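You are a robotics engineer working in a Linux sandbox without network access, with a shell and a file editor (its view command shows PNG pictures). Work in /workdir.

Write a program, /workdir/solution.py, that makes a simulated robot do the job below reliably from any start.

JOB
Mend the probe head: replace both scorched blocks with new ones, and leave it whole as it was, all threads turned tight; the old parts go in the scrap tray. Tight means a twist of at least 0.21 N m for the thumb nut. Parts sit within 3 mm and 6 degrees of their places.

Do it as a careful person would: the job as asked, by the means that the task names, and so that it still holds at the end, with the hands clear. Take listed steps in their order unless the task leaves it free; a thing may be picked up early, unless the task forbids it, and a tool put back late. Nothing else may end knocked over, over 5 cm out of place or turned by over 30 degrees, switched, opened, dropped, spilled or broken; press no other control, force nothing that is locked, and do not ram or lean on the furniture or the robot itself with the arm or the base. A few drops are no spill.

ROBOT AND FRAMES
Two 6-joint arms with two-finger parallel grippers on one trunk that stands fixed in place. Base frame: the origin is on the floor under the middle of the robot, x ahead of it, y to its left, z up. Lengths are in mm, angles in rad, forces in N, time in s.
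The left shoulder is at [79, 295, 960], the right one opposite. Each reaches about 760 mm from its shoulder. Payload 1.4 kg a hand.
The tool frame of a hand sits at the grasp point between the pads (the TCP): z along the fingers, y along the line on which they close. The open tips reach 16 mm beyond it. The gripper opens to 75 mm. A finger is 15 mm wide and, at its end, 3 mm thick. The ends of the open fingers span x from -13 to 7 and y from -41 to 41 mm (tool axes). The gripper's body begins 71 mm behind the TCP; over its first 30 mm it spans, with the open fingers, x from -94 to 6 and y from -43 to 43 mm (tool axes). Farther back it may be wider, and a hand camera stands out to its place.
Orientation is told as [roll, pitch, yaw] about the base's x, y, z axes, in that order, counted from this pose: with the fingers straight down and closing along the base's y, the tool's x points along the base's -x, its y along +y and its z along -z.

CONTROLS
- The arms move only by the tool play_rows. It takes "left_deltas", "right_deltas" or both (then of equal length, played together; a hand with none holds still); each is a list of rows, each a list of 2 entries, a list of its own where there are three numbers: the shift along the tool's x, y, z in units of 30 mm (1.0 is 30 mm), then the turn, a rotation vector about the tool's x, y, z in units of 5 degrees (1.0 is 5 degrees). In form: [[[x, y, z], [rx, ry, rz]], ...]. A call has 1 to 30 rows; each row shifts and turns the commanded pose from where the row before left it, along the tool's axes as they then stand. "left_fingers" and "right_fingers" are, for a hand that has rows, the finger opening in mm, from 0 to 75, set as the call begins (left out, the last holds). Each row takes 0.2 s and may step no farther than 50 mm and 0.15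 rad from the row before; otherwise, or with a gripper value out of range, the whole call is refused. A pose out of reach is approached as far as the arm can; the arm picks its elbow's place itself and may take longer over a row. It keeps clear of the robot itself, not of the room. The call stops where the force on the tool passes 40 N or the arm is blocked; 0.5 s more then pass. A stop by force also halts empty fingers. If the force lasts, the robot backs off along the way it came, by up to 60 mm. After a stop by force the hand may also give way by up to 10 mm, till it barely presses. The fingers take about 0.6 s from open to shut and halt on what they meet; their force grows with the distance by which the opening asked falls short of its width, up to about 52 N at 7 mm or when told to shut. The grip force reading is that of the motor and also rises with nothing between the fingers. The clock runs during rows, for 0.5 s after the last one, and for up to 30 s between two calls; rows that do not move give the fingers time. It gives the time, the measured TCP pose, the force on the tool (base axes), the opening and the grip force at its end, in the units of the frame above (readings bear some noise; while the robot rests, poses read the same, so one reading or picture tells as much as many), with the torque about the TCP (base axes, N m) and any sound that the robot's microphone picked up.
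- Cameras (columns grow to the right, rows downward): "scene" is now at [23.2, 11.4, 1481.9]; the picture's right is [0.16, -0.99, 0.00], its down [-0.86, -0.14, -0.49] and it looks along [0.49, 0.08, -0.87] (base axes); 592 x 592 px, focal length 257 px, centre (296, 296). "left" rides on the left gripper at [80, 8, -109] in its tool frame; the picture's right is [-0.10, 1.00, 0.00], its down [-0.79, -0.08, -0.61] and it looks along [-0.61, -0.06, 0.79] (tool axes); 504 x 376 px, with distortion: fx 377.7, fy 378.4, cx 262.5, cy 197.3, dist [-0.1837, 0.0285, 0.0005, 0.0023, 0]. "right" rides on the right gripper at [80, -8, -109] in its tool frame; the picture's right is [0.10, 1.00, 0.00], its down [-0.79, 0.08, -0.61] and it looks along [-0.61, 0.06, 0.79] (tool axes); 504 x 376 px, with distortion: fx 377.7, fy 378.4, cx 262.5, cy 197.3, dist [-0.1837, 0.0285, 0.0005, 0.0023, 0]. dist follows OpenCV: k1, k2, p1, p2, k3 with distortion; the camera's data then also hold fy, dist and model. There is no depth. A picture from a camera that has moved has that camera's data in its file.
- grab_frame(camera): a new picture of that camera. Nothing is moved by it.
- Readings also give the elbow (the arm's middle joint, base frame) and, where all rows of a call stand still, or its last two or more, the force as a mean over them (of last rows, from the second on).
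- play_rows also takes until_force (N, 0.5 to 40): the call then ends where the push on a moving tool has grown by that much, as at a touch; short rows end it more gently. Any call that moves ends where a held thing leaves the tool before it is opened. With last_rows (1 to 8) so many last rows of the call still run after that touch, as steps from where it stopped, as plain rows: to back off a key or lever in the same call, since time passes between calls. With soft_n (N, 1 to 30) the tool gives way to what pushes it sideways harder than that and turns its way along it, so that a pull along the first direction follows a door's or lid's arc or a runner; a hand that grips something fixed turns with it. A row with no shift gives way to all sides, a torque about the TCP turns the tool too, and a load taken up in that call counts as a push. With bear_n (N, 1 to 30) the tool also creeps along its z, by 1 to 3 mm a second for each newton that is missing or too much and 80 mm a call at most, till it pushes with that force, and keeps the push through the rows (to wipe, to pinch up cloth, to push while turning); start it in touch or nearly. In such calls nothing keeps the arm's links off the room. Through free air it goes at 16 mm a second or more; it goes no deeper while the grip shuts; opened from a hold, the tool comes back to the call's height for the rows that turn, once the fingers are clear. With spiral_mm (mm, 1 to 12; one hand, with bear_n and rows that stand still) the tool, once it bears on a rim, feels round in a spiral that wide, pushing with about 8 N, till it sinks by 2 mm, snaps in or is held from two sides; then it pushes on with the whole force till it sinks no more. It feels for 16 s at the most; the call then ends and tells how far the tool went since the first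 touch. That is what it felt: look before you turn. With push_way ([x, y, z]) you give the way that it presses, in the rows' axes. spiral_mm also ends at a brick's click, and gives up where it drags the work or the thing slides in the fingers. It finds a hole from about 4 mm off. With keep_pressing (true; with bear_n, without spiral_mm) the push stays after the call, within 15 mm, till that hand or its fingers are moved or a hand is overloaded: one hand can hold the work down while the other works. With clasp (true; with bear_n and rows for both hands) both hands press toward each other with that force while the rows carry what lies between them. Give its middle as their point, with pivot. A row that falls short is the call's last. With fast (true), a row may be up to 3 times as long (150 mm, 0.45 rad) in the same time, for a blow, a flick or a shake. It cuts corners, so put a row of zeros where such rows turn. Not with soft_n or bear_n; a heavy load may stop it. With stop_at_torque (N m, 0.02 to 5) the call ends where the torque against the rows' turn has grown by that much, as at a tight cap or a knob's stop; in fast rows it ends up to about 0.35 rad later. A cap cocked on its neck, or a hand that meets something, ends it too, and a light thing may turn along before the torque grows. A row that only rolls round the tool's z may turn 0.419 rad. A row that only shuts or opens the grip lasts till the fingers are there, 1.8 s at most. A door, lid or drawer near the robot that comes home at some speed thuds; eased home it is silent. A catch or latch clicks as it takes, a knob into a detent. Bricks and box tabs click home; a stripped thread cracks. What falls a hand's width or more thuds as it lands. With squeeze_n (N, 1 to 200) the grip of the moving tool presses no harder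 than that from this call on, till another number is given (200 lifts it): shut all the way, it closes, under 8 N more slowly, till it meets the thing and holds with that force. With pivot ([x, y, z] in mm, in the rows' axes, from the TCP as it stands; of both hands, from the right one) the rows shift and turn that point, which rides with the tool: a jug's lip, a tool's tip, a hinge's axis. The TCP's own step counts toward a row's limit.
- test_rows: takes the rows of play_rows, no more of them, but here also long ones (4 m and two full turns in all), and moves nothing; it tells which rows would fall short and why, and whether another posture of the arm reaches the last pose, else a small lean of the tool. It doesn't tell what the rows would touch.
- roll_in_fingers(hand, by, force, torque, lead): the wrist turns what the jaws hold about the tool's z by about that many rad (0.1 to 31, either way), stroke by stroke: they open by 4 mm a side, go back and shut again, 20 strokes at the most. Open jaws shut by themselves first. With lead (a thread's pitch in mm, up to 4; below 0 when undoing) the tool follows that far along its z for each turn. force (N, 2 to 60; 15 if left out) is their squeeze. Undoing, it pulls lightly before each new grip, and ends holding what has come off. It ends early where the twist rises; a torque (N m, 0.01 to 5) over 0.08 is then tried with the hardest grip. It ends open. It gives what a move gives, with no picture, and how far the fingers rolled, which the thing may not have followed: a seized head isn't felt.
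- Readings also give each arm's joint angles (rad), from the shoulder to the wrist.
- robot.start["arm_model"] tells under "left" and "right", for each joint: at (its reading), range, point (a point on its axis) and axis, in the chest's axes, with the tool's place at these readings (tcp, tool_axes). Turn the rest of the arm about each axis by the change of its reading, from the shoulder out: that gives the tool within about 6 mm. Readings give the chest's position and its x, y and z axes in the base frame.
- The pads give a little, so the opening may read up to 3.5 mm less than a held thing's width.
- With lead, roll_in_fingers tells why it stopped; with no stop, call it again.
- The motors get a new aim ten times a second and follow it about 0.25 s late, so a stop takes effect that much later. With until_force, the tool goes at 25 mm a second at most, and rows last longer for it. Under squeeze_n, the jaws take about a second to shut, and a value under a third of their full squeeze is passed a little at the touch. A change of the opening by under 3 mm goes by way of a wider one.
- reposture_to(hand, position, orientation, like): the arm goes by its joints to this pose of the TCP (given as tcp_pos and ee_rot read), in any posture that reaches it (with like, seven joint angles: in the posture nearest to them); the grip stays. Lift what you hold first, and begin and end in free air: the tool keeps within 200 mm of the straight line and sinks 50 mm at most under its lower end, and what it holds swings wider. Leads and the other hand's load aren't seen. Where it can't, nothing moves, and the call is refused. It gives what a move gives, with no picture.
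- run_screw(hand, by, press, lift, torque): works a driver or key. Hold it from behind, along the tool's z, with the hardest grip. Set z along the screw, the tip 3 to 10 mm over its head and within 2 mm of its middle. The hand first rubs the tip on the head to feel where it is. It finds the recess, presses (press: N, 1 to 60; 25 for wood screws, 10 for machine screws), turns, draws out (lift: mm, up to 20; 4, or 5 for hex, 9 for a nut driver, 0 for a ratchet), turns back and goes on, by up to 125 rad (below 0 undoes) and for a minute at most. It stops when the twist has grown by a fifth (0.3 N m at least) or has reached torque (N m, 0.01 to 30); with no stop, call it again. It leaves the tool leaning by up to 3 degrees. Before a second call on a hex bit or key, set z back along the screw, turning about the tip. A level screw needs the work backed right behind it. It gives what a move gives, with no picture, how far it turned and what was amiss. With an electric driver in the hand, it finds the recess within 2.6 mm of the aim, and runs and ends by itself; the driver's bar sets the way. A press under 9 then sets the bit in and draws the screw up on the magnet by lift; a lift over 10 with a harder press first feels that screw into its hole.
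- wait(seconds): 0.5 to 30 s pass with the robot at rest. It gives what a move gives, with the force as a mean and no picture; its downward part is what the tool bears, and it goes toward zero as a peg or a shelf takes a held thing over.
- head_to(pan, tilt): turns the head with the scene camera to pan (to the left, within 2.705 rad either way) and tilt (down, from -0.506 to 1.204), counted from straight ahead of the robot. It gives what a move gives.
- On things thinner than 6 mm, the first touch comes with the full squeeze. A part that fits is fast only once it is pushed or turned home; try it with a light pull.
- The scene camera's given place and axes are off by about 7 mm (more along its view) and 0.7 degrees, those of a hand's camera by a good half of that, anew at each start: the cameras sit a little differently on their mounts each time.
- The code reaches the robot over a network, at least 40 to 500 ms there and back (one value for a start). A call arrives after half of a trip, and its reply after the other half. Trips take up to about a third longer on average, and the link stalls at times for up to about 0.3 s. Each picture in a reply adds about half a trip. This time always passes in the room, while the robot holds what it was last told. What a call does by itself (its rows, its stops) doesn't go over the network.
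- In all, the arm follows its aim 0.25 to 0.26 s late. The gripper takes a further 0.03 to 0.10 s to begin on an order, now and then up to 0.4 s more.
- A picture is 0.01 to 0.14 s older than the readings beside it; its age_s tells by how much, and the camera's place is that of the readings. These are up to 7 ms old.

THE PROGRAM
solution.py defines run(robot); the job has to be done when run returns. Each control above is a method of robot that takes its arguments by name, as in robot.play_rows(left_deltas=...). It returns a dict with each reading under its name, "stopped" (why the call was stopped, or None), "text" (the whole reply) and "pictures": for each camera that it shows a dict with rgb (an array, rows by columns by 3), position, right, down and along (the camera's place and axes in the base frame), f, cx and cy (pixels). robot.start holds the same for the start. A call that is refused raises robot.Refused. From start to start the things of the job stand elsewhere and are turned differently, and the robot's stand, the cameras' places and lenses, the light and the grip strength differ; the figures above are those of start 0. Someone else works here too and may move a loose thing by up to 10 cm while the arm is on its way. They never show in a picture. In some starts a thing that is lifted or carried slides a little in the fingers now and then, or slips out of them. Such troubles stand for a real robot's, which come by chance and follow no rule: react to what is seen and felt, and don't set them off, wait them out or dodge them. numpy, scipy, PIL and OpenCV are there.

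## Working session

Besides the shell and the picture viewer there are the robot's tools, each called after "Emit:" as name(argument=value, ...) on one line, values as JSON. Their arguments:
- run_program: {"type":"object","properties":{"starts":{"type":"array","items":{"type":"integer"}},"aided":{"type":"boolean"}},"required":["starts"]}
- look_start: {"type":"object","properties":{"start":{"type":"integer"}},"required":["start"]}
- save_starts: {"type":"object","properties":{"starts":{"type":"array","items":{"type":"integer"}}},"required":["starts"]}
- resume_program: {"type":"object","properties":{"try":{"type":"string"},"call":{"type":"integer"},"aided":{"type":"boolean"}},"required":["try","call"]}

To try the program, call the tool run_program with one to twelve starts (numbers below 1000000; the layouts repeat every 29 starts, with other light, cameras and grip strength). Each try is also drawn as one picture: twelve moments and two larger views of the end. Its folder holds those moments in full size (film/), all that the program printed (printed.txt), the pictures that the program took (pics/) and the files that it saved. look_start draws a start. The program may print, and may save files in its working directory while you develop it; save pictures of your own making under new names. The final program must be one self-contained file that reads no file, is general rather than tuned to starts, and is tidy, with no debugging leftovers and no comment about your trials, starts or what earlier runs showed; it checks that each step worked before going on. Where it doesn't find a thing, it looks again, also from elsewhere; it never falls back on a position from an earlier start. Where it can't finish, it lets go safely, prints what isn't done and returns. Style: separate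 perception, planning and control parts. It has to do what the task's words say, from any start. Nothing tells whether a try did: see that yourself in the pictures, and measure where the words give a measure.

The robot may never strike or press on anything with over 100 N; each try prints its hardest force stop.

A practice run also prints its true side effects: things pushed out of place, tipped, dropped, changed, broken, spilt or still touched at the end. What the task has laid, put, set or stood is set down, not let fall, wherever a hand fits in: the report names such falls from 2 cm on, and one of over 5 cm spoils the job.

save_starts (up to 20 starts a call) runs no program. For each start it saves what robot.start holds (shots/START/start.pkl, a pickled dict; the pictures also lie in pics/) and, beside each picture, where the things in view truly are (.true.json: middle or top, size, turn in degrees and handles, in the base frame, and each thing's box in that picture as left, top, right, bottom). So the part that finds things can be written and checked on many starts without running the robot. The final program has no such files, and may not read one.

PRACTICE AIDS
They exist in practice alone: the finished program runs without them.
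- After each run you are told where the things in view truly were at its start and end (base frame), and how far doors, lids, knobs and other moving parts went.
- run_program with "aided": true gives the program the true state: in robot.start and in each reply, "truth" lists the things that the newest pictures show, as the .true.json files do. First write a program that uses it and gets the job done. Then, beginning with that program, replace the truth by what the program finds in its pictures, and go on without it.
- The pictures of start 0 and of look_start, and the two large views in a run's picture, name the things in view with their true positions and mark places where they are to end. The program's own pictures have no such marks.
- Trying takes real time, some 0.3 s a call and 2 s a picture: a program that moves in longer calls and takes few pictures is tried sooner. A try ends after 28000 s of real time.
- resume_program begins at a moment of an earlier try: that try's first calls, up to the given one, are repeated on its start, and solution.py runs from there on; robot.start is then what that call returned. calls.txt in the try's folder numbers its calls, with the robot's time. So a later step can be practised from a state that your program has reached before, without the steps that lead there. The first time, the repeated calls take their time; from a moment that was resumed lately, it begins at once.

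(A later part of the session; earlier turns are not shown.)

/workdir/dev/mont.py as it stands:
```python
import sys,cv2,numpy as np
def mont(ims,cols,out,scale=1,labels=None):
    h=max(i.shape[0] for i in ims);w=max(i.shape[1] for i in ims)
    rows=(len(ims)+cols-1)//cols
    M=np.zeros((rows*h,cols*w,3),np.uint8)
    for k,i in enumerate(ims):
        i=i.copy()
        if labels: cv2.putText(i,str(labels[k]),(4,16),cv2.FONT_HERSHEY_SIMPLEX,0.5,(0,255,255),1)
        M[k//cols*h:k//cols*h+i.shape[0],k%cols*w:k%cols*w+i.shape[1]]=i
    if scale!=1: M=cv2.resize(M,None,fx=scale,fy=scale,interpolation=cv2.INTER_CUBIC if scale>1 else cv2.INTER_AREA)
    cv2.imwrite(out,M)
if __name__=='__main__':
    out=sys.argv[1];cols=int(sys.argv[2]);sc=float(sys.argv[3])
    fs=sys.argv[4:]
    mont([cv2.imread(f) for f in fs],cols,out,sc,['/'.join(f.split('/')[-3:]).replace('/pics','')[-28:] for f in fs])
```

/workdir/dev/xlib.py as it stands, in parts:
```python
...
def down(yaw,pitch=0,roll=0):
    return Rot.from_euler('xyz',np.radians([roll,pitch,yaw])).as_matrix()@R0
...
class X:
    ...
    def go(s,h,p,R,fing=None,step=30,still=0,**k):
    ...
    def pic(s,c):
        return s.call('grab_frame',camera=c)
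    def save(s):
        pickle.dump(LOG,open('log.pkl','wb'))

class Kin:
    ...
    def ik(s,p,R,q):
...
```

View /workdir/v/a.png

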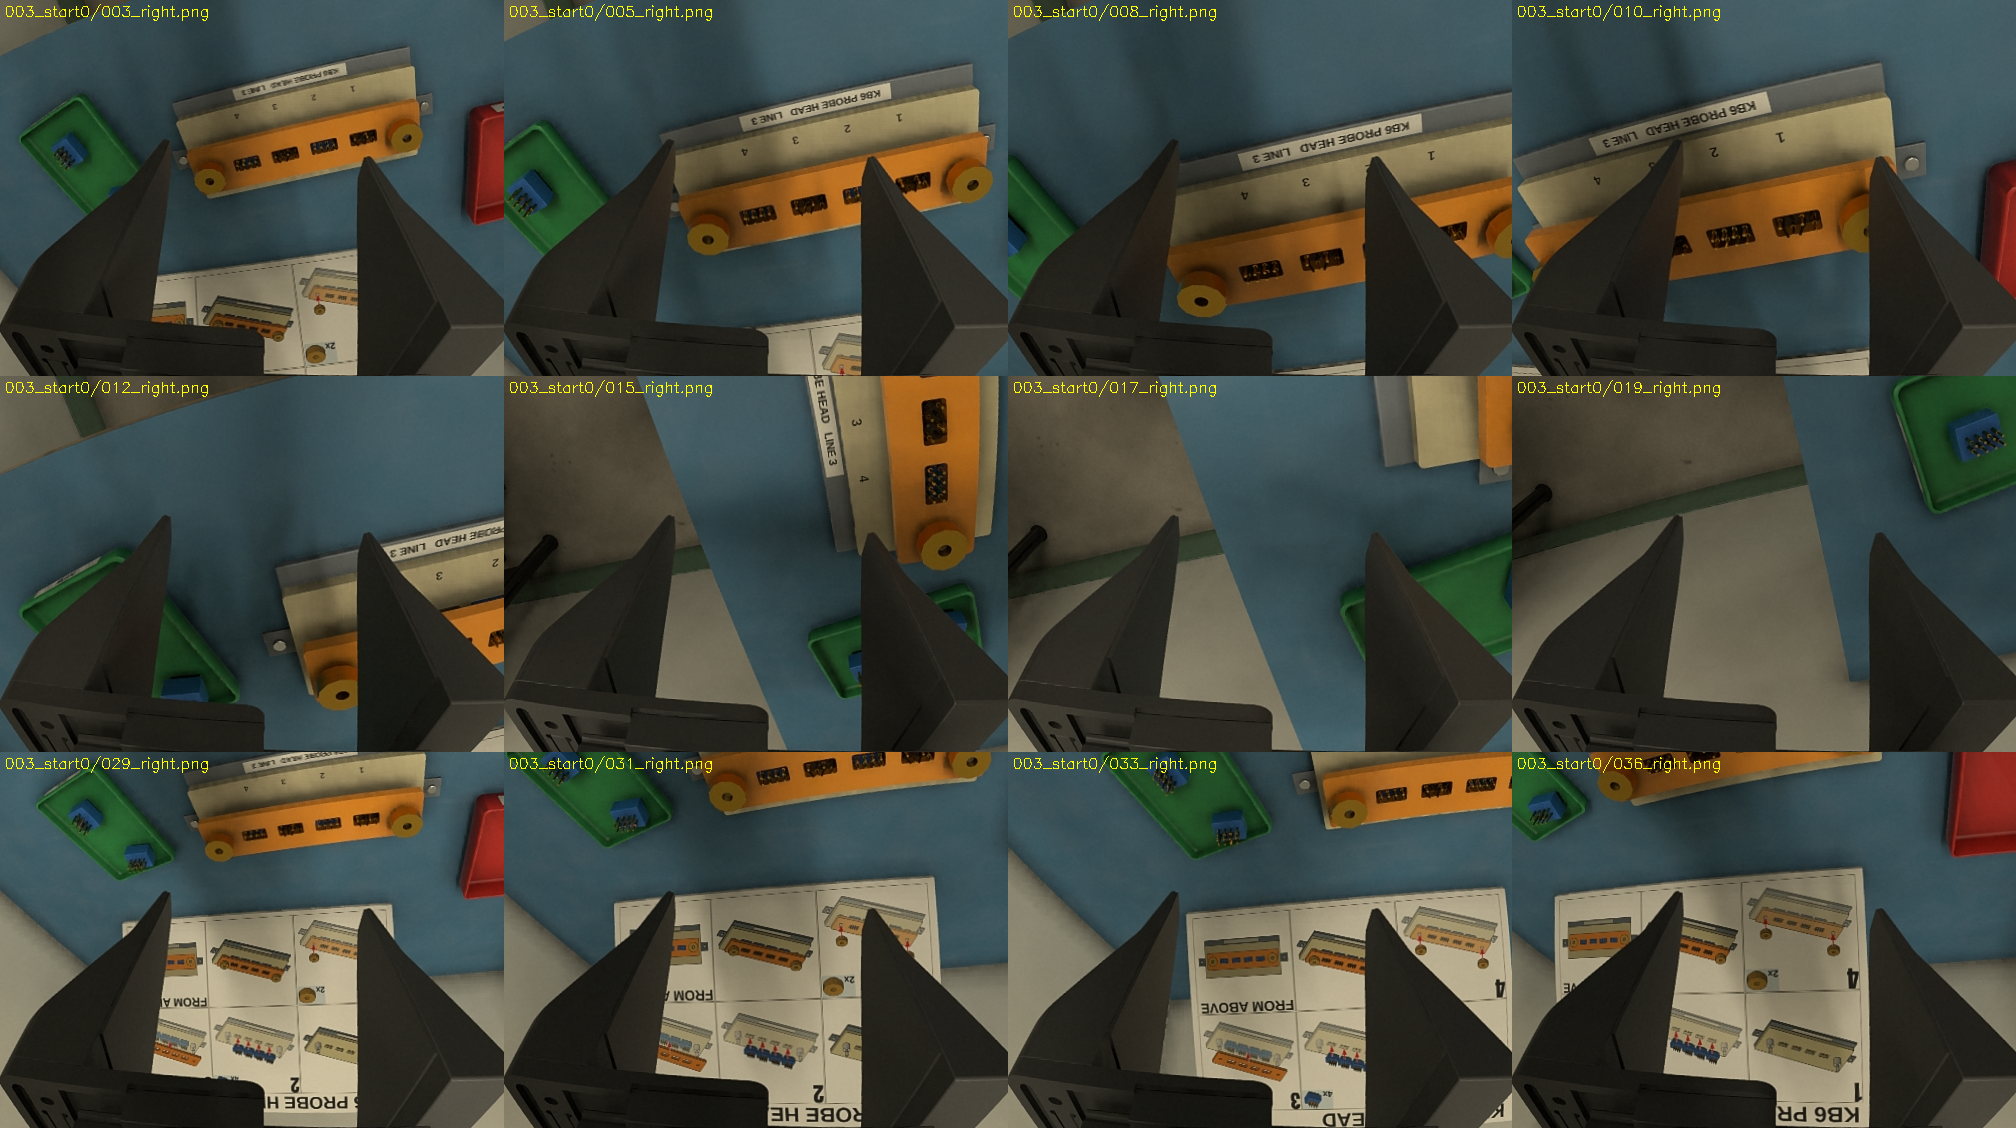

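```bash
cd /workdir; cat > solution.py <<'E'
import sys; sys.path.insert(0,'/workdir/dev')
from xlib import *
def run(robot):
    x=X(robot)
    x.go('right',[250,-400,1000],down(0))
    K=Kin(robot.start['arm_model']['left'])
    c=np.array([550,282,853.]);a=np.radians(-48);u=np.array([np.cos(a),np.sin(a),0]);v=np.array([-np.sin(a),np.cos(a),0])
    x.go('left',[300,200,950],down(20,-20))
    for du,dz,dv in [(-130,75,-150),(0,75,-150),(130,75,-150),(130,-10,-190),(0,-10,-190),(-130,-10,-190)]:
        p=c+u*du+v*dv+[0,0,dz]
        R=down(42,-28)
        q,e,m=K.ik(p,R,x.last['left_joint angles']);print(q.round(2),e,m.min())
        if m.min()>0.02:
            x.go('left',p,R);x.pic('left')
    x.save()
E
```

```text
(no output)
```

Emit:
run_program(starts=[14], aided=true)

```text
start 14: the program ran to its end; ended at 17 s after 14 calls; force stops 0; side effects: none; picture: runs/004_start14/film.png
truly, at the start (base frame, mm): guard plate middle [389.0, 35.0, 757.0], turned -45.0 degrees; probe block middle [521.0, -176.0, 743.0], turned -31.0 degrees; probe block middle [375.0, 49.0, 747.0], turned -45.0 degrees; probe block middle [581.0, -170.0, 743.0], turned 40.0 degrees; probe block middle [429.0, -5.0, 747.0], turned -45.0 degrees; thumb nut middle [322.0, 102.0, 769.0], turned -45.0 degrees; thumb nut middle [455.0, -31.0, 769.0], turned -45.0 degrees; scorched block middle [349.0, 76.0, 747.0], turned -45.0 degrees; scorched block middle [402.0, 22.0, 747.0], turned -45.0 degrees; scrap tray top [246.0, 232.0, 724.0], turned -29.0 degrees; scrap tray middle [246.0, 232.0, 735.0], turned -29.0 degrees; leaflet middle [550.0, 282.0, 853.0], turned -48.0 degrees; green spares tray middle [554.0, -188.0, 728.0], turned -56.0 degrees
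truly, at the end (base frame, mm): guard plate middle [389.0, 35.0, 757.0], turned -45.0 degrees; probe block middle [521.0, -176.0, 743.0], turned -31.0 degrees; probe block middle [375.0, 49.0, 747.0], turned -45.0 degrees; probe block middle [581.0, -170.0, 743.0], turned 40.0 degrees; probe block middle [429.0, -5.0, 747.0], turned -45.0 degrees; thumb nut middle [322.0, 102.0, 769.0], turned -45.0 degrees; thumb nut middle [455.0, -31.0, 769.0], turned -45.0 degrees; scorched block middle [349.0, 76.0, 747.0], turned -45.0 degrees; scorched block middle [402.0, 22.0, 747.0], turned -45.0 degrees; scrap tray top [246.0, 232.0, 724.0], turned -29.0 degrees; scrap tray middle [246.0, 232.0, 735.0], turned -29.0 degrees; leaflet middle [550.0, 282.0, 853.0], turned -48.0 degrees
right cmd [ 250. -400. 1000.] err [-1.3 -0.5  0.7] [-0.52 -0.17 -0.29] F [-2.0, -0.1, -1.2] w 74.9 t 2.6 []
left cmd [300. 200. 950.] err [-1.5 -0.3  0.1] [-0.37  0.54 -0.35] F [1.9, -0.4, 1.2] w 74.9 t 4.4 []
[ 0.18 -0.08  0.    2.12  0.79  1.95  0.85] 0.0018936422797465415 0.7478249500690799
left cmd [351.5 278.2 928. ] err [-1.4 -0.6 -2.1] [-0.07  0.23 -0.24] F [-0.5, 0.2, 0.4] w 74.9 t 6.0 []
[0.39 0.36 0.   1.61 0.95 2.01 1.08] 0.025390514139883236 0.5881047691562906
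left cmd [438.5 181.6 928. ] err [-1.3 -0.1 -0.4] [-0.44 -0.04 -0.3 ] F [-1.8, 0.9, -0.5] w 74.9 t 8.0 []
[0.5  1.   0.   0.54 1.43 2.03 1.2 ] 0.010048240535326951 0.11059243413271891
left cmd [525.5  85.  928. ] err [ 2.6 -1.8  1.3] [-0.78 -0.57 -0.34] F [-2.5, 1.8, -0.5] w 74.9 t 10.1 []
[0.58 0.91 0.   1.06 1.04 2.04 1.28] 0.0027946463511090117 0.4930172082748341
left cmd [495.8  58.3 843. ] err [-0.8  0.  -0.8] [-0.26  0.44 -0.24] F [2.6, -2.4, -1.6] w 74.9 t 12.0 []
[0.49 0.42 0.   1.88 0.67 2.03 1.18] 0.0007181346599164544 0.8707288005124559
left cmd [408.8 154.9 843. ] err [ 1.1  0.6 -0.5] [0.31 0.18 0.19] F [1.8, -1.7, -0.1] w 74.9 t 14.2 []
[ 0.31 -0.01  0.    2.42  0.47  1.99  0.99] 0.0002811034993413457 0.633519827945686
left cmd [321.8 251.5 843. ] err [-1.2  1.6  0.9] [0.27 0.38 0.12] F [1.4, -1.2, 0.6] w 74.9 t 16.2 []
```

```bash
cd /workdir; python3 - <<'E'
import cv2,sys,glob
sys.path.insert(0,'dev')
from mont import mont
fs=sorted(glob.glob('runs/004_start14/pics/0*_left.png'))[1:]
mont([cv2.imread(f)[::-1,::-1][60:,60:440] for f in fs],3,'v/a.png',1.7)
E
```

```text
(no output)
```

View /workdir/v/a.png

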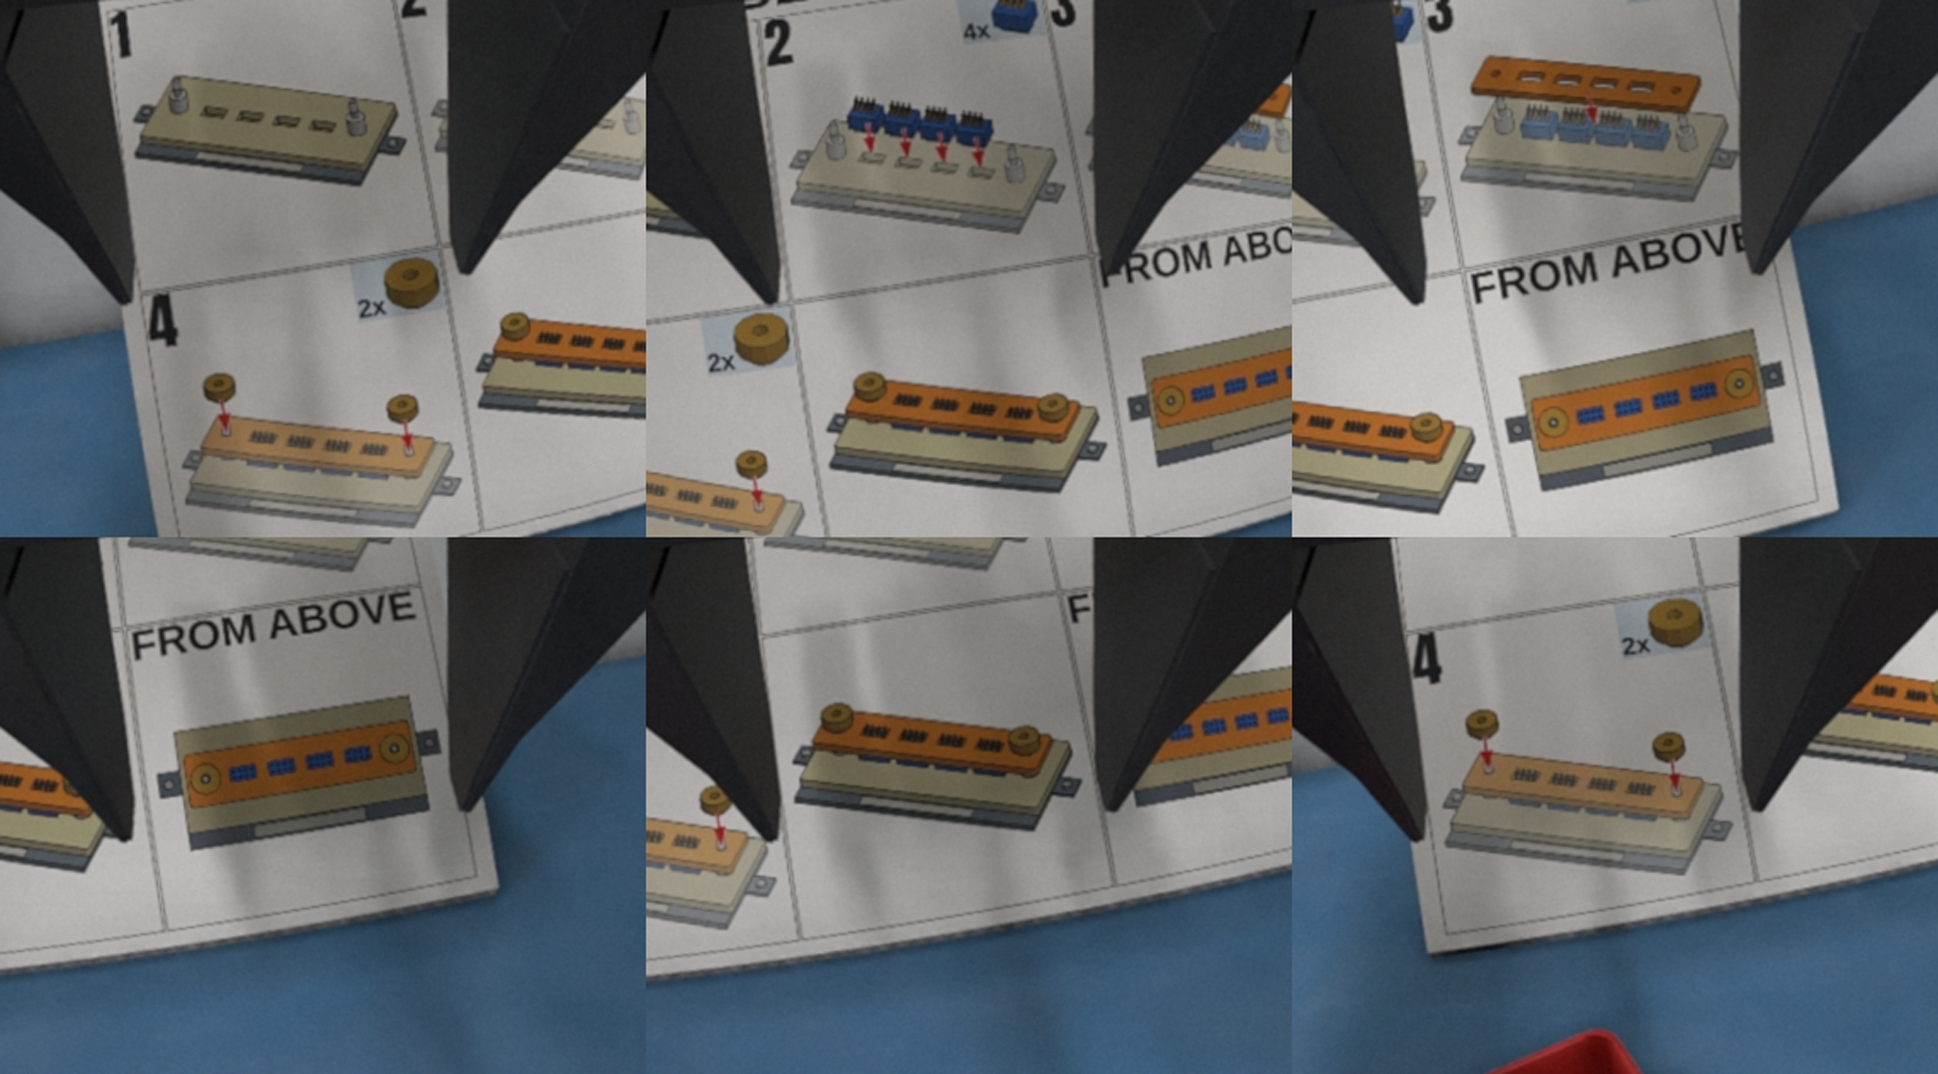

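```bash
cd /workdir; cat >> dev/xlib.py <<'E'

def tilted(yaw,tilt,roll=0): return down(yaw,-tilt,roll)
def tour(x,h,K,poses,pic=True):
    for p,R in poses:
        q,e,m=K.ik(np.array(p,float),R,x.last[h+'_joint angles'])
        if e<1 and m.min()>0.03:
            x.go(h,p,R)
            if pic: x.pic(h)
        else: print('unreachable',np.round(p),q.round(2),e)
E
cat > solution.py <<'E'
import sys; sys.path.insert(0,'/workdir/dev')
from xlib import *
def run(robot):
    x=X(robot)
    x.go('left',[250,300,1000],down(0))
    K=Kin(robot.start['arm_model']['right'])
    c=np.array([300,-300,0.])
    P=[]
    for yaw in [0,45,90]:
        P+=[(c+[0,0,900],tilted(yaw,0)),(c+[0,0,810],tilted(yaw,0))]
    P+=[(c+[0,-94,805],tilted(90,0)),(c+[0,94,805],tilted(90,0)),(c+[0,0,860],tilted(45,-15)),(c+[0,0,880],tilted(-45,-15)),(c+[0,0,850],tilted(-90,0)),(c+[0,-94,805],tilted(-90,0)),(c+[0,94,805],tilted(-90,0)),
      (c+[0,94,805],tilted(-45,10)),(c+[0,94,805],tilted(0,10)),(c+[0,0,805],tilted(0,20)),(c+[-40,0,800],tilted(0,35)),(c+[-40,-60,800],tilted(0,35)),(c+[0,-94,805],tilted(0,0)),
      ([297,-471,840],tilted(0,0)),([297,-471,785],tilted(0,0)),([297,-471,785],tilted(-90,0)),([297,-471,790],tilted(-90,30)),([239,-489,785],tilted(-100,0)),([239,-489,790],tilted(-45,20)),([239,-489,790],tilted(-10,35)),([239,-489,860],tilted(-10,0))]
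    tour(x,'right',K,P)
    for w in [50,30,24,0]:
        x.go('right',[239,-489,860],tilted(-10,0),fing=w,still=4);x.pic('right')
    x.save()
E
```

```text
(no output)
```

Emit:
run_program(starts=[23], aided=true)

```text
start 23: the program ran to its end; ended at 64 s after 63 calls; force stops 0; side effects: none; picture: runs/005_start23/film.png
truly, at the start (base frame, mm): guard plate middle [300.0, -300.0, 757.0], turned -90.0 degrees; probe block middle [239.0, -489.0, 743.0], turned -11.0 degrees; probe block middle [300.0, -281.0, 747.0], turned -90.0 degrees; probe block middle [297.0, -471.0, 743.0], turned 3.0 degrees; probe block middle [300.0, -357.0, 747.0], turned -90.0 degrees; thumb nut middle [300.0, -206.0, 769.0], turned -90.0 degrees; thumb nut middle [300.0, -394.0, 769.0], turned -90.0 degrees; scorched block middle [300.0, -243.0, 747.0], turned -90.0 degrees; scorched block middle [300.0, -319.0, 747.0], turned -90.0 degrees; scrap tray top [263.0, -48.0, 724.0], turned -79.0 degrees; scrap tray middle [263.0, -48.0, 735.0], turned -79.0 degrees; leaflet middle [545.0, -338.0, 853.0], turned -76.0 degrees; green spares tray middle [271.0, -495.0, 728.0], turned -101.0 degrees; fuse carton middle [230.0, 185.0, 728.0], turned -95.0 degrees; screw carton middle [330.0, 188.0, 728.0], turned -87.0 degrees; mailer right inner wall middle [290.0, 296.0, 721.0], turned to 0.0 degrees (shut 90.0, open 0.0)
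truly, at the end (base frame, mm): guard plate middle [300.0, -300.0, 757.0], turned -90.0 degrees; probe block middle [239.0, -489.0, 743.0], turned -11.0 degrees; probe block middle [300.0, -281.0, 747.0], turned -90.0 degrees; probe block middle [297.0, -471.0, 743.0], turned 3.0 degrees; probe block middle [300.0, -357.0, 747.0], turned -90.0 degrees; thumb nut middle [300.0, -206.0, 769.0], turned -90.0 degrees; thumb nut middle [300.0, -394.0, 769.0], turned -90.0 degrees; scorched block middle [300.0, -243.0, 747.0], turned -90.0 degrees; scorched block middle [300.0, -319.0, 747.0], turned -90.0 degrees; scrap tray top [263.0, -48.0, 724.0], turned -79.0 degrees; green spares tray middle [271.0, -495.0, 728.0], turned -101.0 degrees; mailer right inner wall middle [290.0, 296.0, 721.0], turned to 0.0 degrees (shut 90.0, open 0.0); mailer right wall top middle [290.0, 330.0, 721.0], turned to 0.0 degrees (shut 90.0, open 0.0); mailer right outer wall middle [290.0, 365.0, 721.0], turned to 0.0 degrees (shut 90.0, open 0.0); mailer right front ear middle [198.0, 373.0, 721.0], turned to -0.0 degrees (shut 90.0, open 0.0); fuse carton middle [230.0, 185.0, 728.0], turned -95.0 degrees
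truly, parts that move: mailer right inner wall turns from 90 (shut) to 0 (open) degrees: 0 at the start, 0 to 0 on the way, 0 at the end; mailer right wall top turns from 90 (shut) to 0 (open) degrees: 0 at the start, 0 to 0 on the way, 0 at the end; mailer right outer wall turns from 90 (shut) to 0 (open) degrees: 0 at the start, 0 to 0 on the way, 0 at the end; mailer right front ear turns from 90 (shut) to 0 (open) degrees: -0 at the start, -0 to -0 on the way, -0 at the end
-0.11  0.13] F [-1.9, -0.5, 0.6] w 74.9 t 16.8 []
right cmd [ 300. -300.  860.] err [-0.5  0.5 -0.6] [ 0.63 -0.08  0.39] F [-2.5, -0.5, 0.4] w 74.9 t 19.0 []
right cmd [ 300. -300.  880.] err [ 0.2 -0.1  0.3] [-0.11  0.28  0.15] F [1.3, -0.4, -0.2] w 74.9 t 22.6 []
right cmd [ 300. -300.  850.] err [-0.6  2.   2.1] [0.11 0.17 0.5 ] F [1.2, -0.3, 0.5] w 74.9 t 24.8 []
right cmd [ 300. -394.  805.] err [-0.3  0.   2.5] [-0.    0.29  0.1 ] F [-1.1, 1.4, 0.2] w 74.9 t 26.4 []
right cmd [ 300. -206.  805.] err [-0.1  2.9  0.3] [0.23 0.12 0.62] F [-2.1, -0.2, 0.1] w 74.9 t 28.6 []
right cmd [ 300. -206.  805.] err [-0.9  0.7  0.8] [ 0.14  0.14 -0.32] F [0.2, -0.4, -0.3] w 74.9 t 30.8 []
right cmd [ 300. -206.  805.] err [-1.3  0.   0.9] [-0.11  0.03 -0.25] F [-1.9, -0.8, 1.1] w 74.9 t 33.0 []
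right cmd [ 300. -300.  805.] err [-3.6 -0.4  0.7] [ 0.    0.23 -0.52] F [1.3, 0.2, -1.0] w 74.9 t 34.6 []
right cmd [ 260. -300.  800.] err [22.2 -0.1  3.5] [-0.1   9.33 -0.06] F [1.9, 0.5, -0.5] w 74.9 t 35.8 []
right cmd [ 260. -360.  800.] err [21.9  4.1  3.8] [-0.24  8.99 -0.26] F [-1.1, 0.2, 0.3] w 74.9 t 37.0 []
right cmd [ 300. -394.  805.] err [23.2  4.  -1.3] [0.09 8.94 0.28] F [-2.9, 0.2, 0.3] w 74.9 t 39.0 []
right cmd [ 297. -471.  840.] err [27.3  5.6  0.3] [-0.1   8.77 -0.16] F [-3.2, 0.1, 0.3] w 74.9 t 40.5 []
right cmd [ 297. -471.  785.] err [21.1  5.3  2.6] [ 0.    8.77 -0.06] F [1.0, -0.4, 0.6] w 74.9 t 41.6 []
right cmd [ 297. -471.  785.] err [19.8  4.6 -1.1] [0.35 9.11 0.65] F [1.5, -0.2, -1.1] w 74.9 t 45.2 []
right cmd [ 297. -471.  790.] err [21.2  5.3 -2. ] [0.33 9.24 0.24] F [1.2, -1.1, -1.5] w 74.9 t 47.1 []
right cmd [ 239. -489.  785.] err [21.8  4.   8.1] [-0.16  8.99 -0.06] F [-1.0, 1.2, 0.4] w 74.9 t 49.0 []
right cmd [ 239. -489.  790.] err [21.6  3.8  8.3] [ 0.13  9.37 -0.12] F [1.8, -1.7, -0.7] w 74.9 t 51.5 []
right cmd [ 239. -489.  790.] err [21.2  3.6  7.9] [-0.01  9.12 -0.19] F [0.4, -1.2, -0.5] w 74.9 t 53.8 []
right cmd [ 239. -489.  860.] err [34.2  4.8  8.3] [0.15 8.81 0.31] F [-2.7, 1.3, -0.2] w 74.9 t 55.8 []
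right cmd [ 239. -489.  860.] err [34.3  4.3  8.4] [0.13 8.7  0.19] F [-1.0, 0.6, -0.6] w 49.9 t 57.8 []
right cmd [ 239. -489.  860.] err [34.6  4.6  8.5] [-0.14  8.86  0.33] F [0.4, -0.4, 0.4] w 30.1 t 59.8 []
right cmd [ 239. -489.  860.] err [34.   4.   8.2] [-0.14  8.86  0.33] F [-0.1, 0.4, 0.3] w 24.0 t 61.8 []
right cmd [ 239. -489.  860.] err [34.   4.1  8.3] [-0.08  8.85  0.32] F [-0.4, 0.9, 0.1] w 0.0 t 63.8 []
```

```bash
cd /workdir; python3 - <<'E'
import pickle
L=pickle.load(open('/workdir/runs/005_start23/log.pkl','rb'))
for n,k,o in L:
    for l in o['text'].split('\n'):
        if 'reach' in l: print(l,o['right_joint angles'],o['right_tcp_pos'])
E
F=($(ls runs/005_start23/pics/0*_right.png)); echo ${#F[@]}; python3 dev/mont.py v/a.png 4 1 ${F[@]:1:16};  python3 dev/mont.py v/b.png 4 1 ${F[@]:17:16}
```

```text
right hand out of reach, approached as far as the arm can: row 2 (row 2: the arm would meet the robot's body; short by 11.0 mm and 0.07 rad) [0.002, -0.14, 0.0, 2.758, 0.075, 1.573, 0.0] [282.2, -300.1, 803.5]
right hand out of reach, approached as far as the arm can: row 2 (row 2: the arm would meet the robot's body; short by 4.0 mm and 0.0 rad) [-0.283, -0.11, 0.0, 2.731, 0.082, 1.454, -0.255] [281.9, -355.9, 803.8]
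32
```

View /workdir/v/a.png

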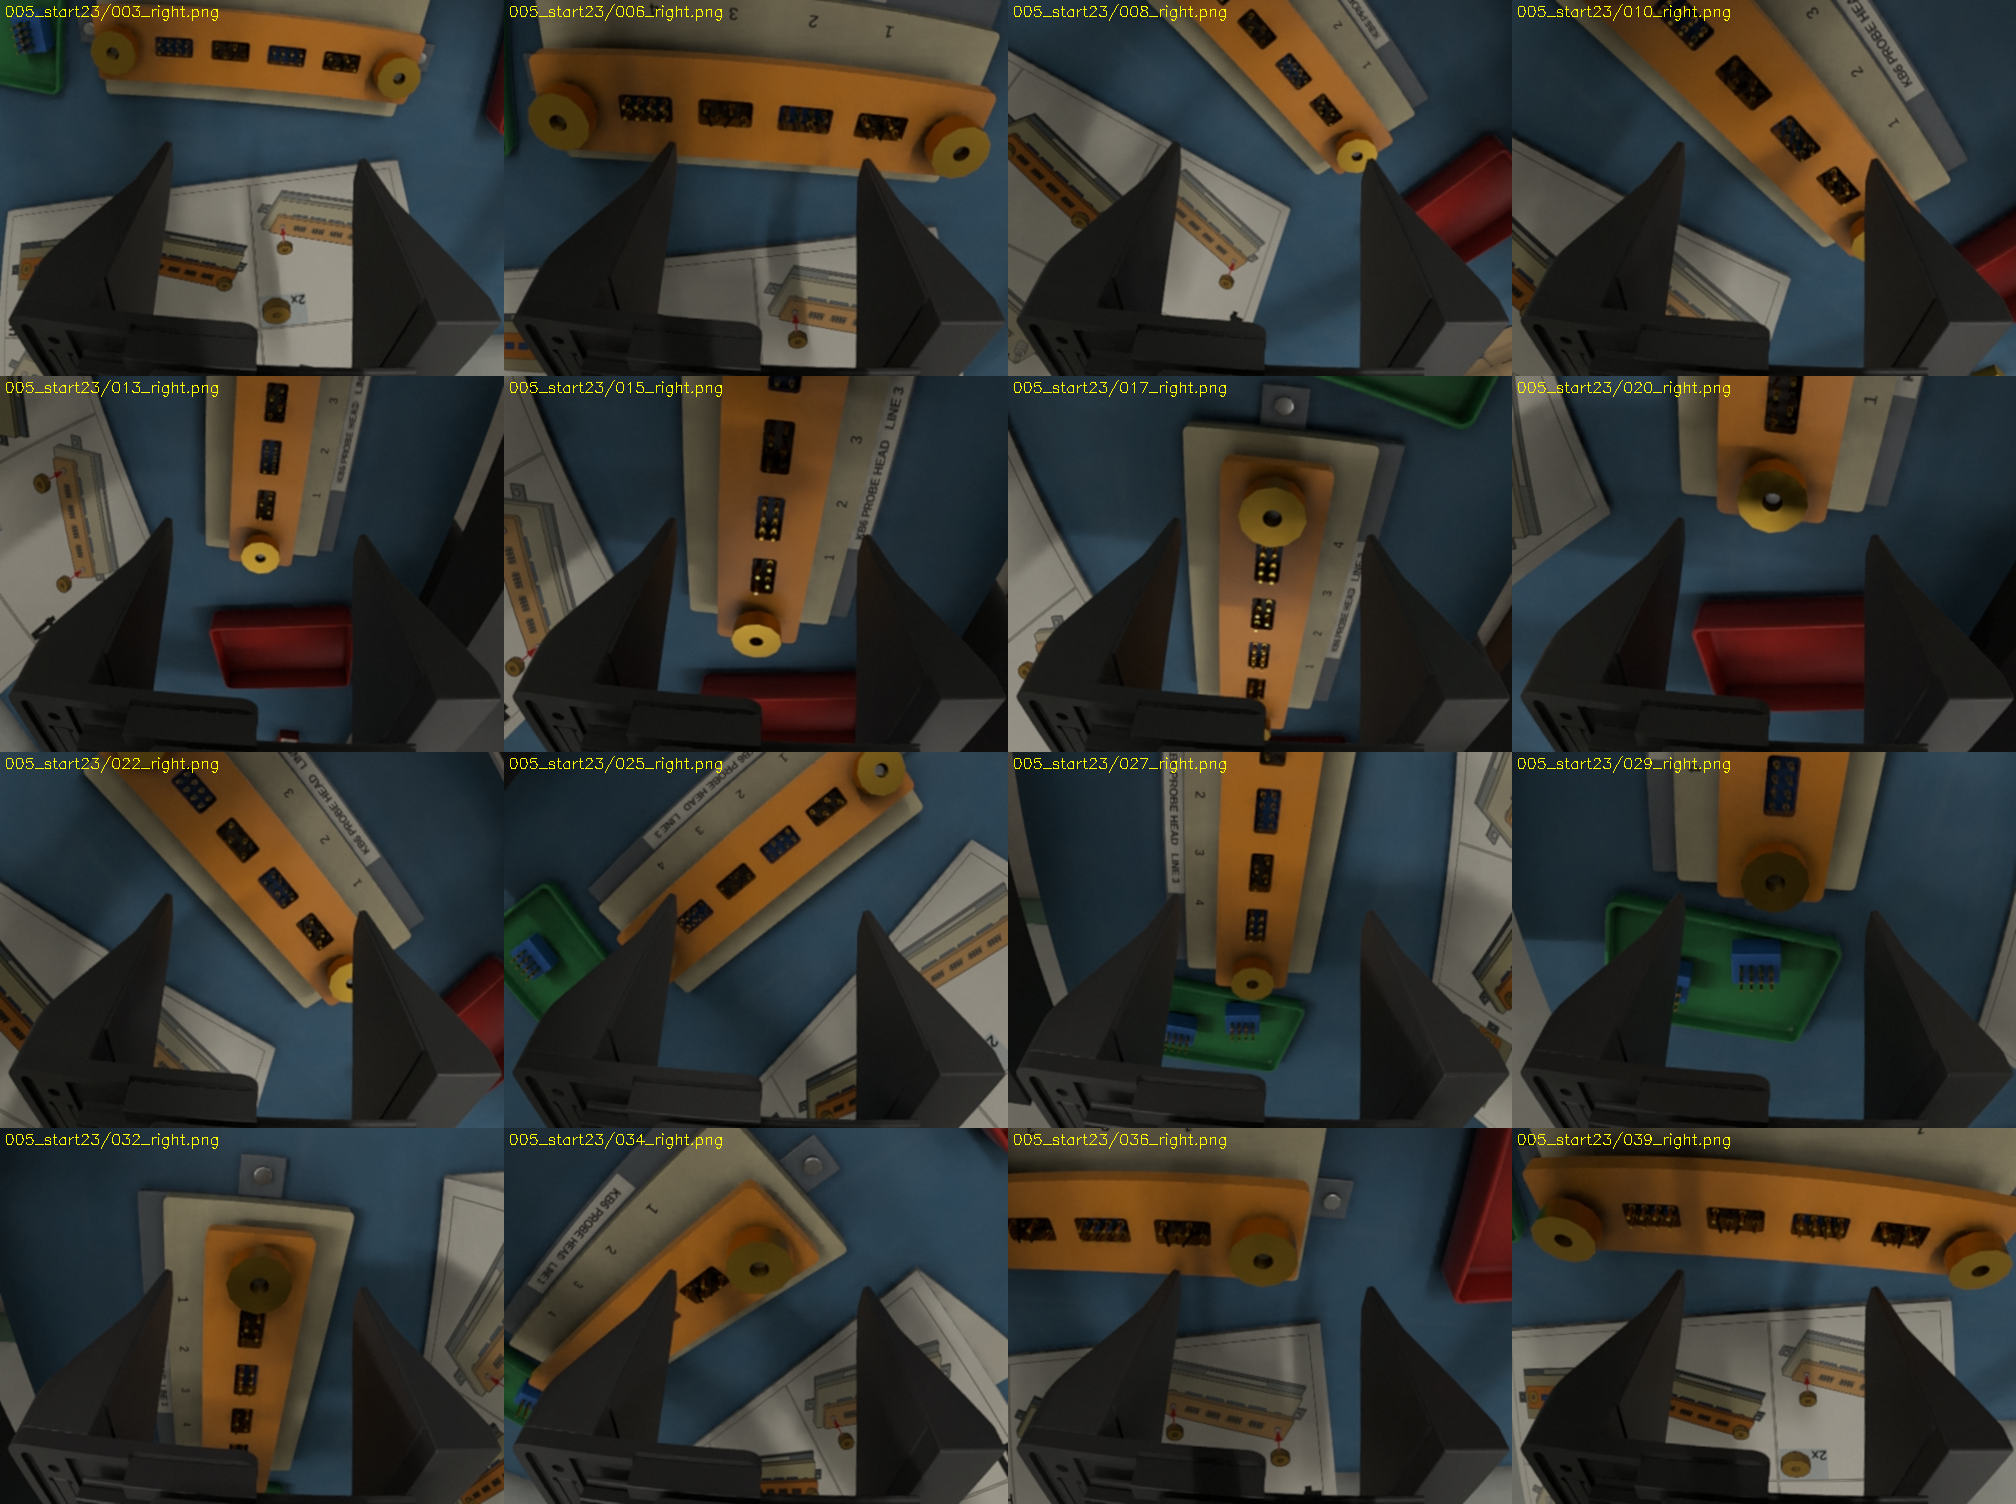

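View /workdir/v/b.png

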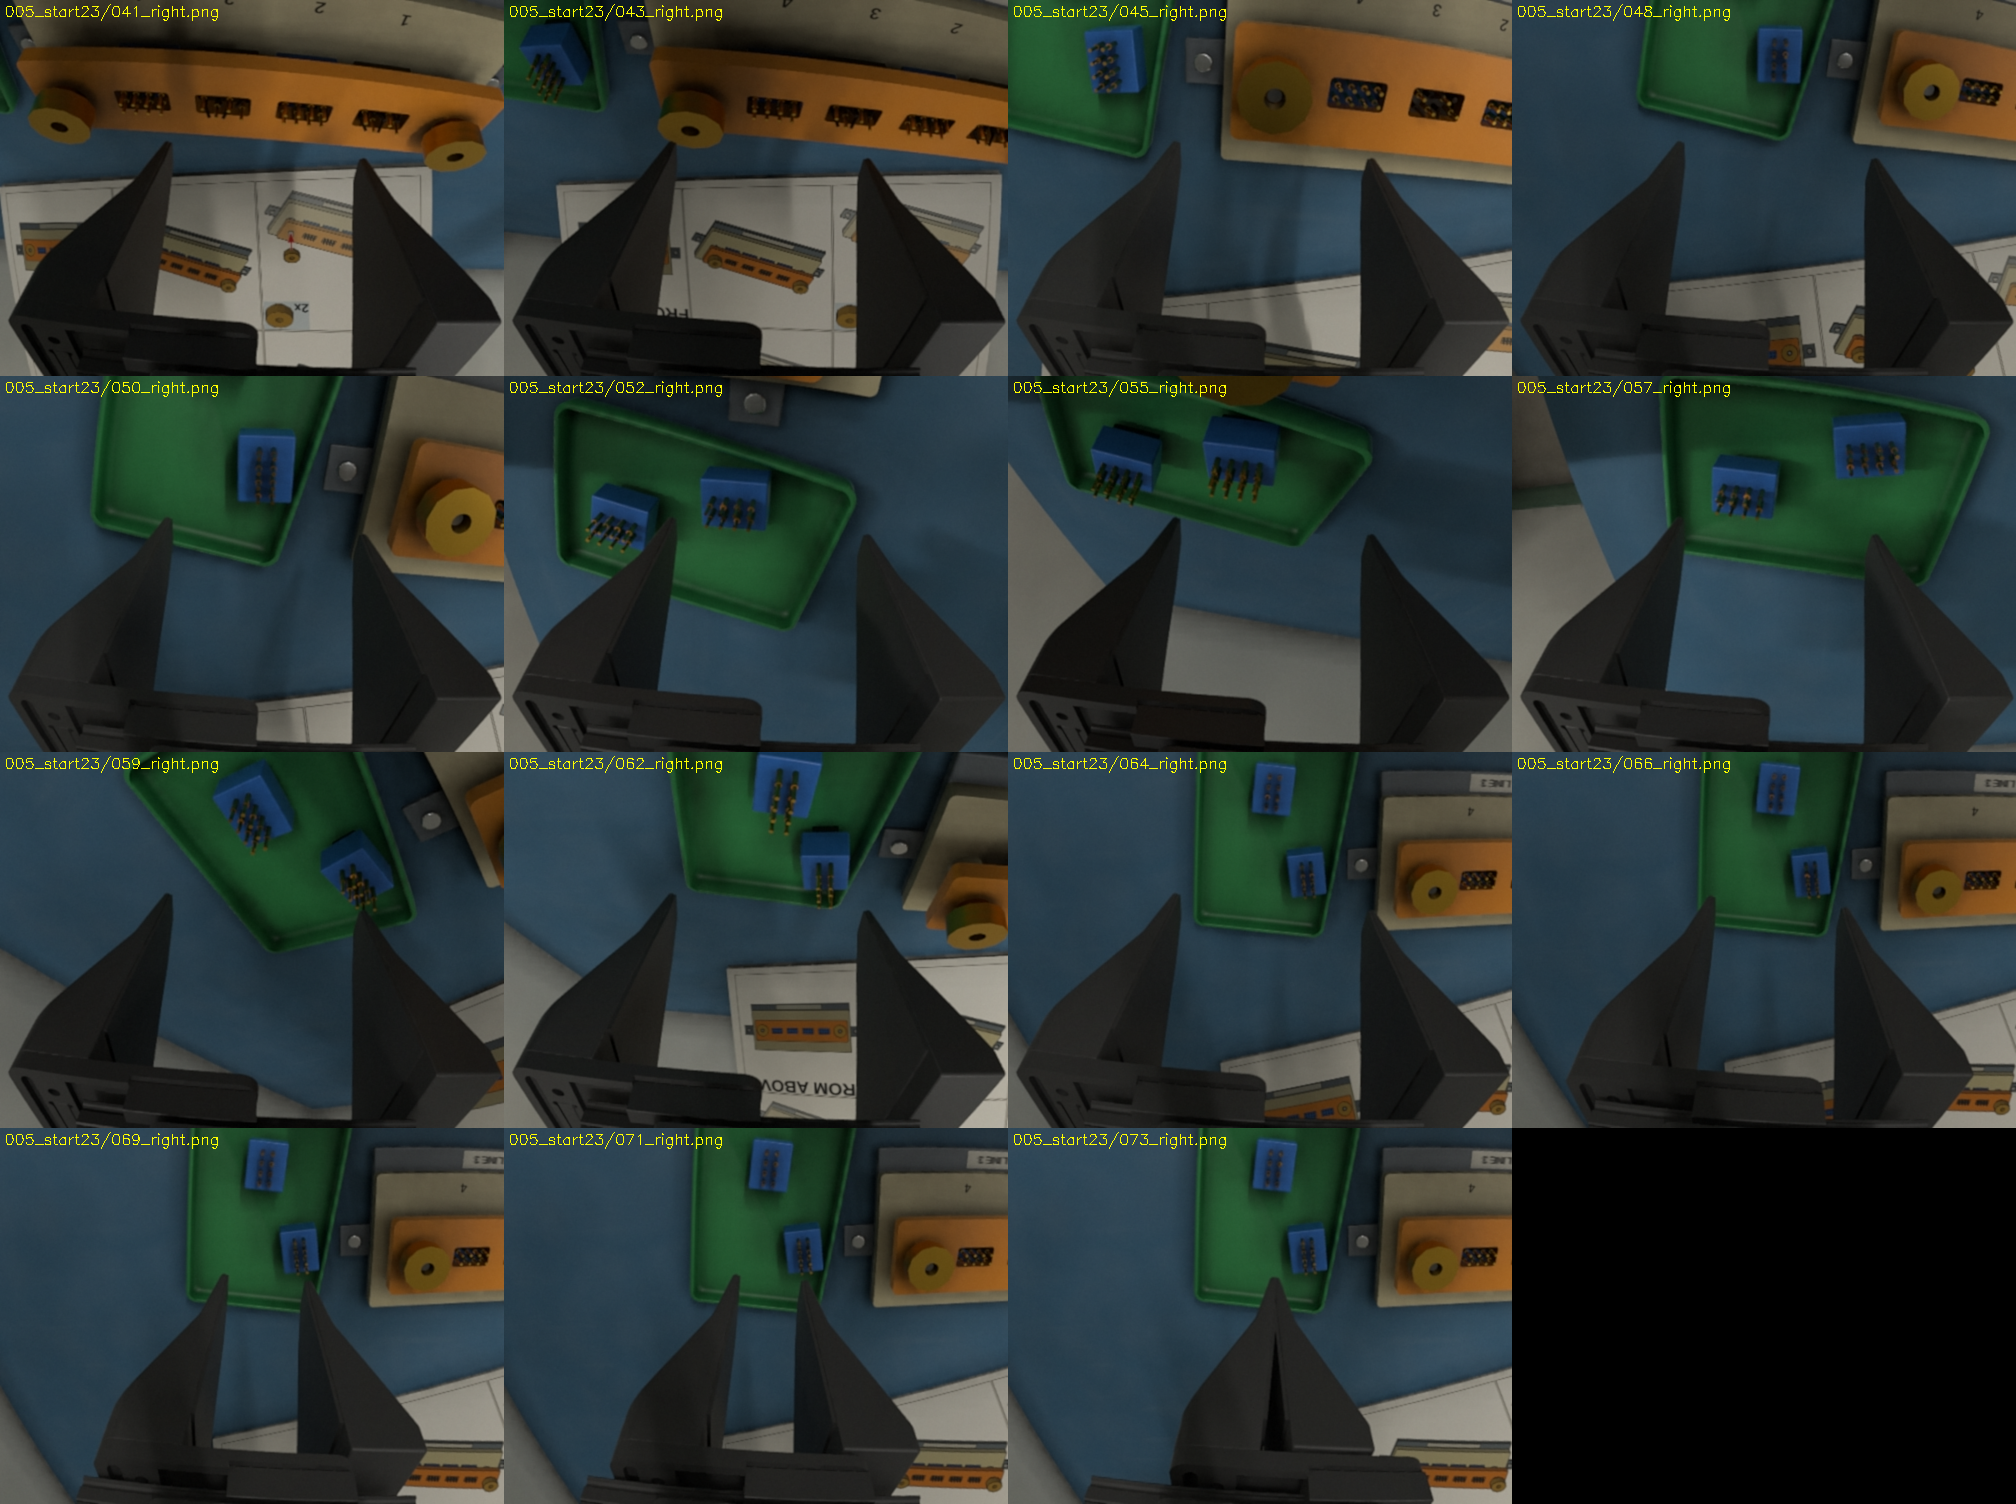

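```bash
cd /workdir
python3 - <<'E'
import cv2,numpy as np
def z(f,x0,y0,x1,y1,s): return cv2.resize(cv2.imread(f)[y0:y1,x0:x1],None,fx=s,fy=s,interpolation=cv2.INTER_CUBIC)
d='runs/005_start23/pics/'
a=z(d+'017_right.png',160,0,410,200,4); b=z(d+'055_right.png',60,0,310,200,4)
o=np.hstack([a,b]); o=(255*(o/255.)**0.7).astype(np.uint8)
cv2.imwrite('v/a.png',o)
E
```

```text
(no output)
```

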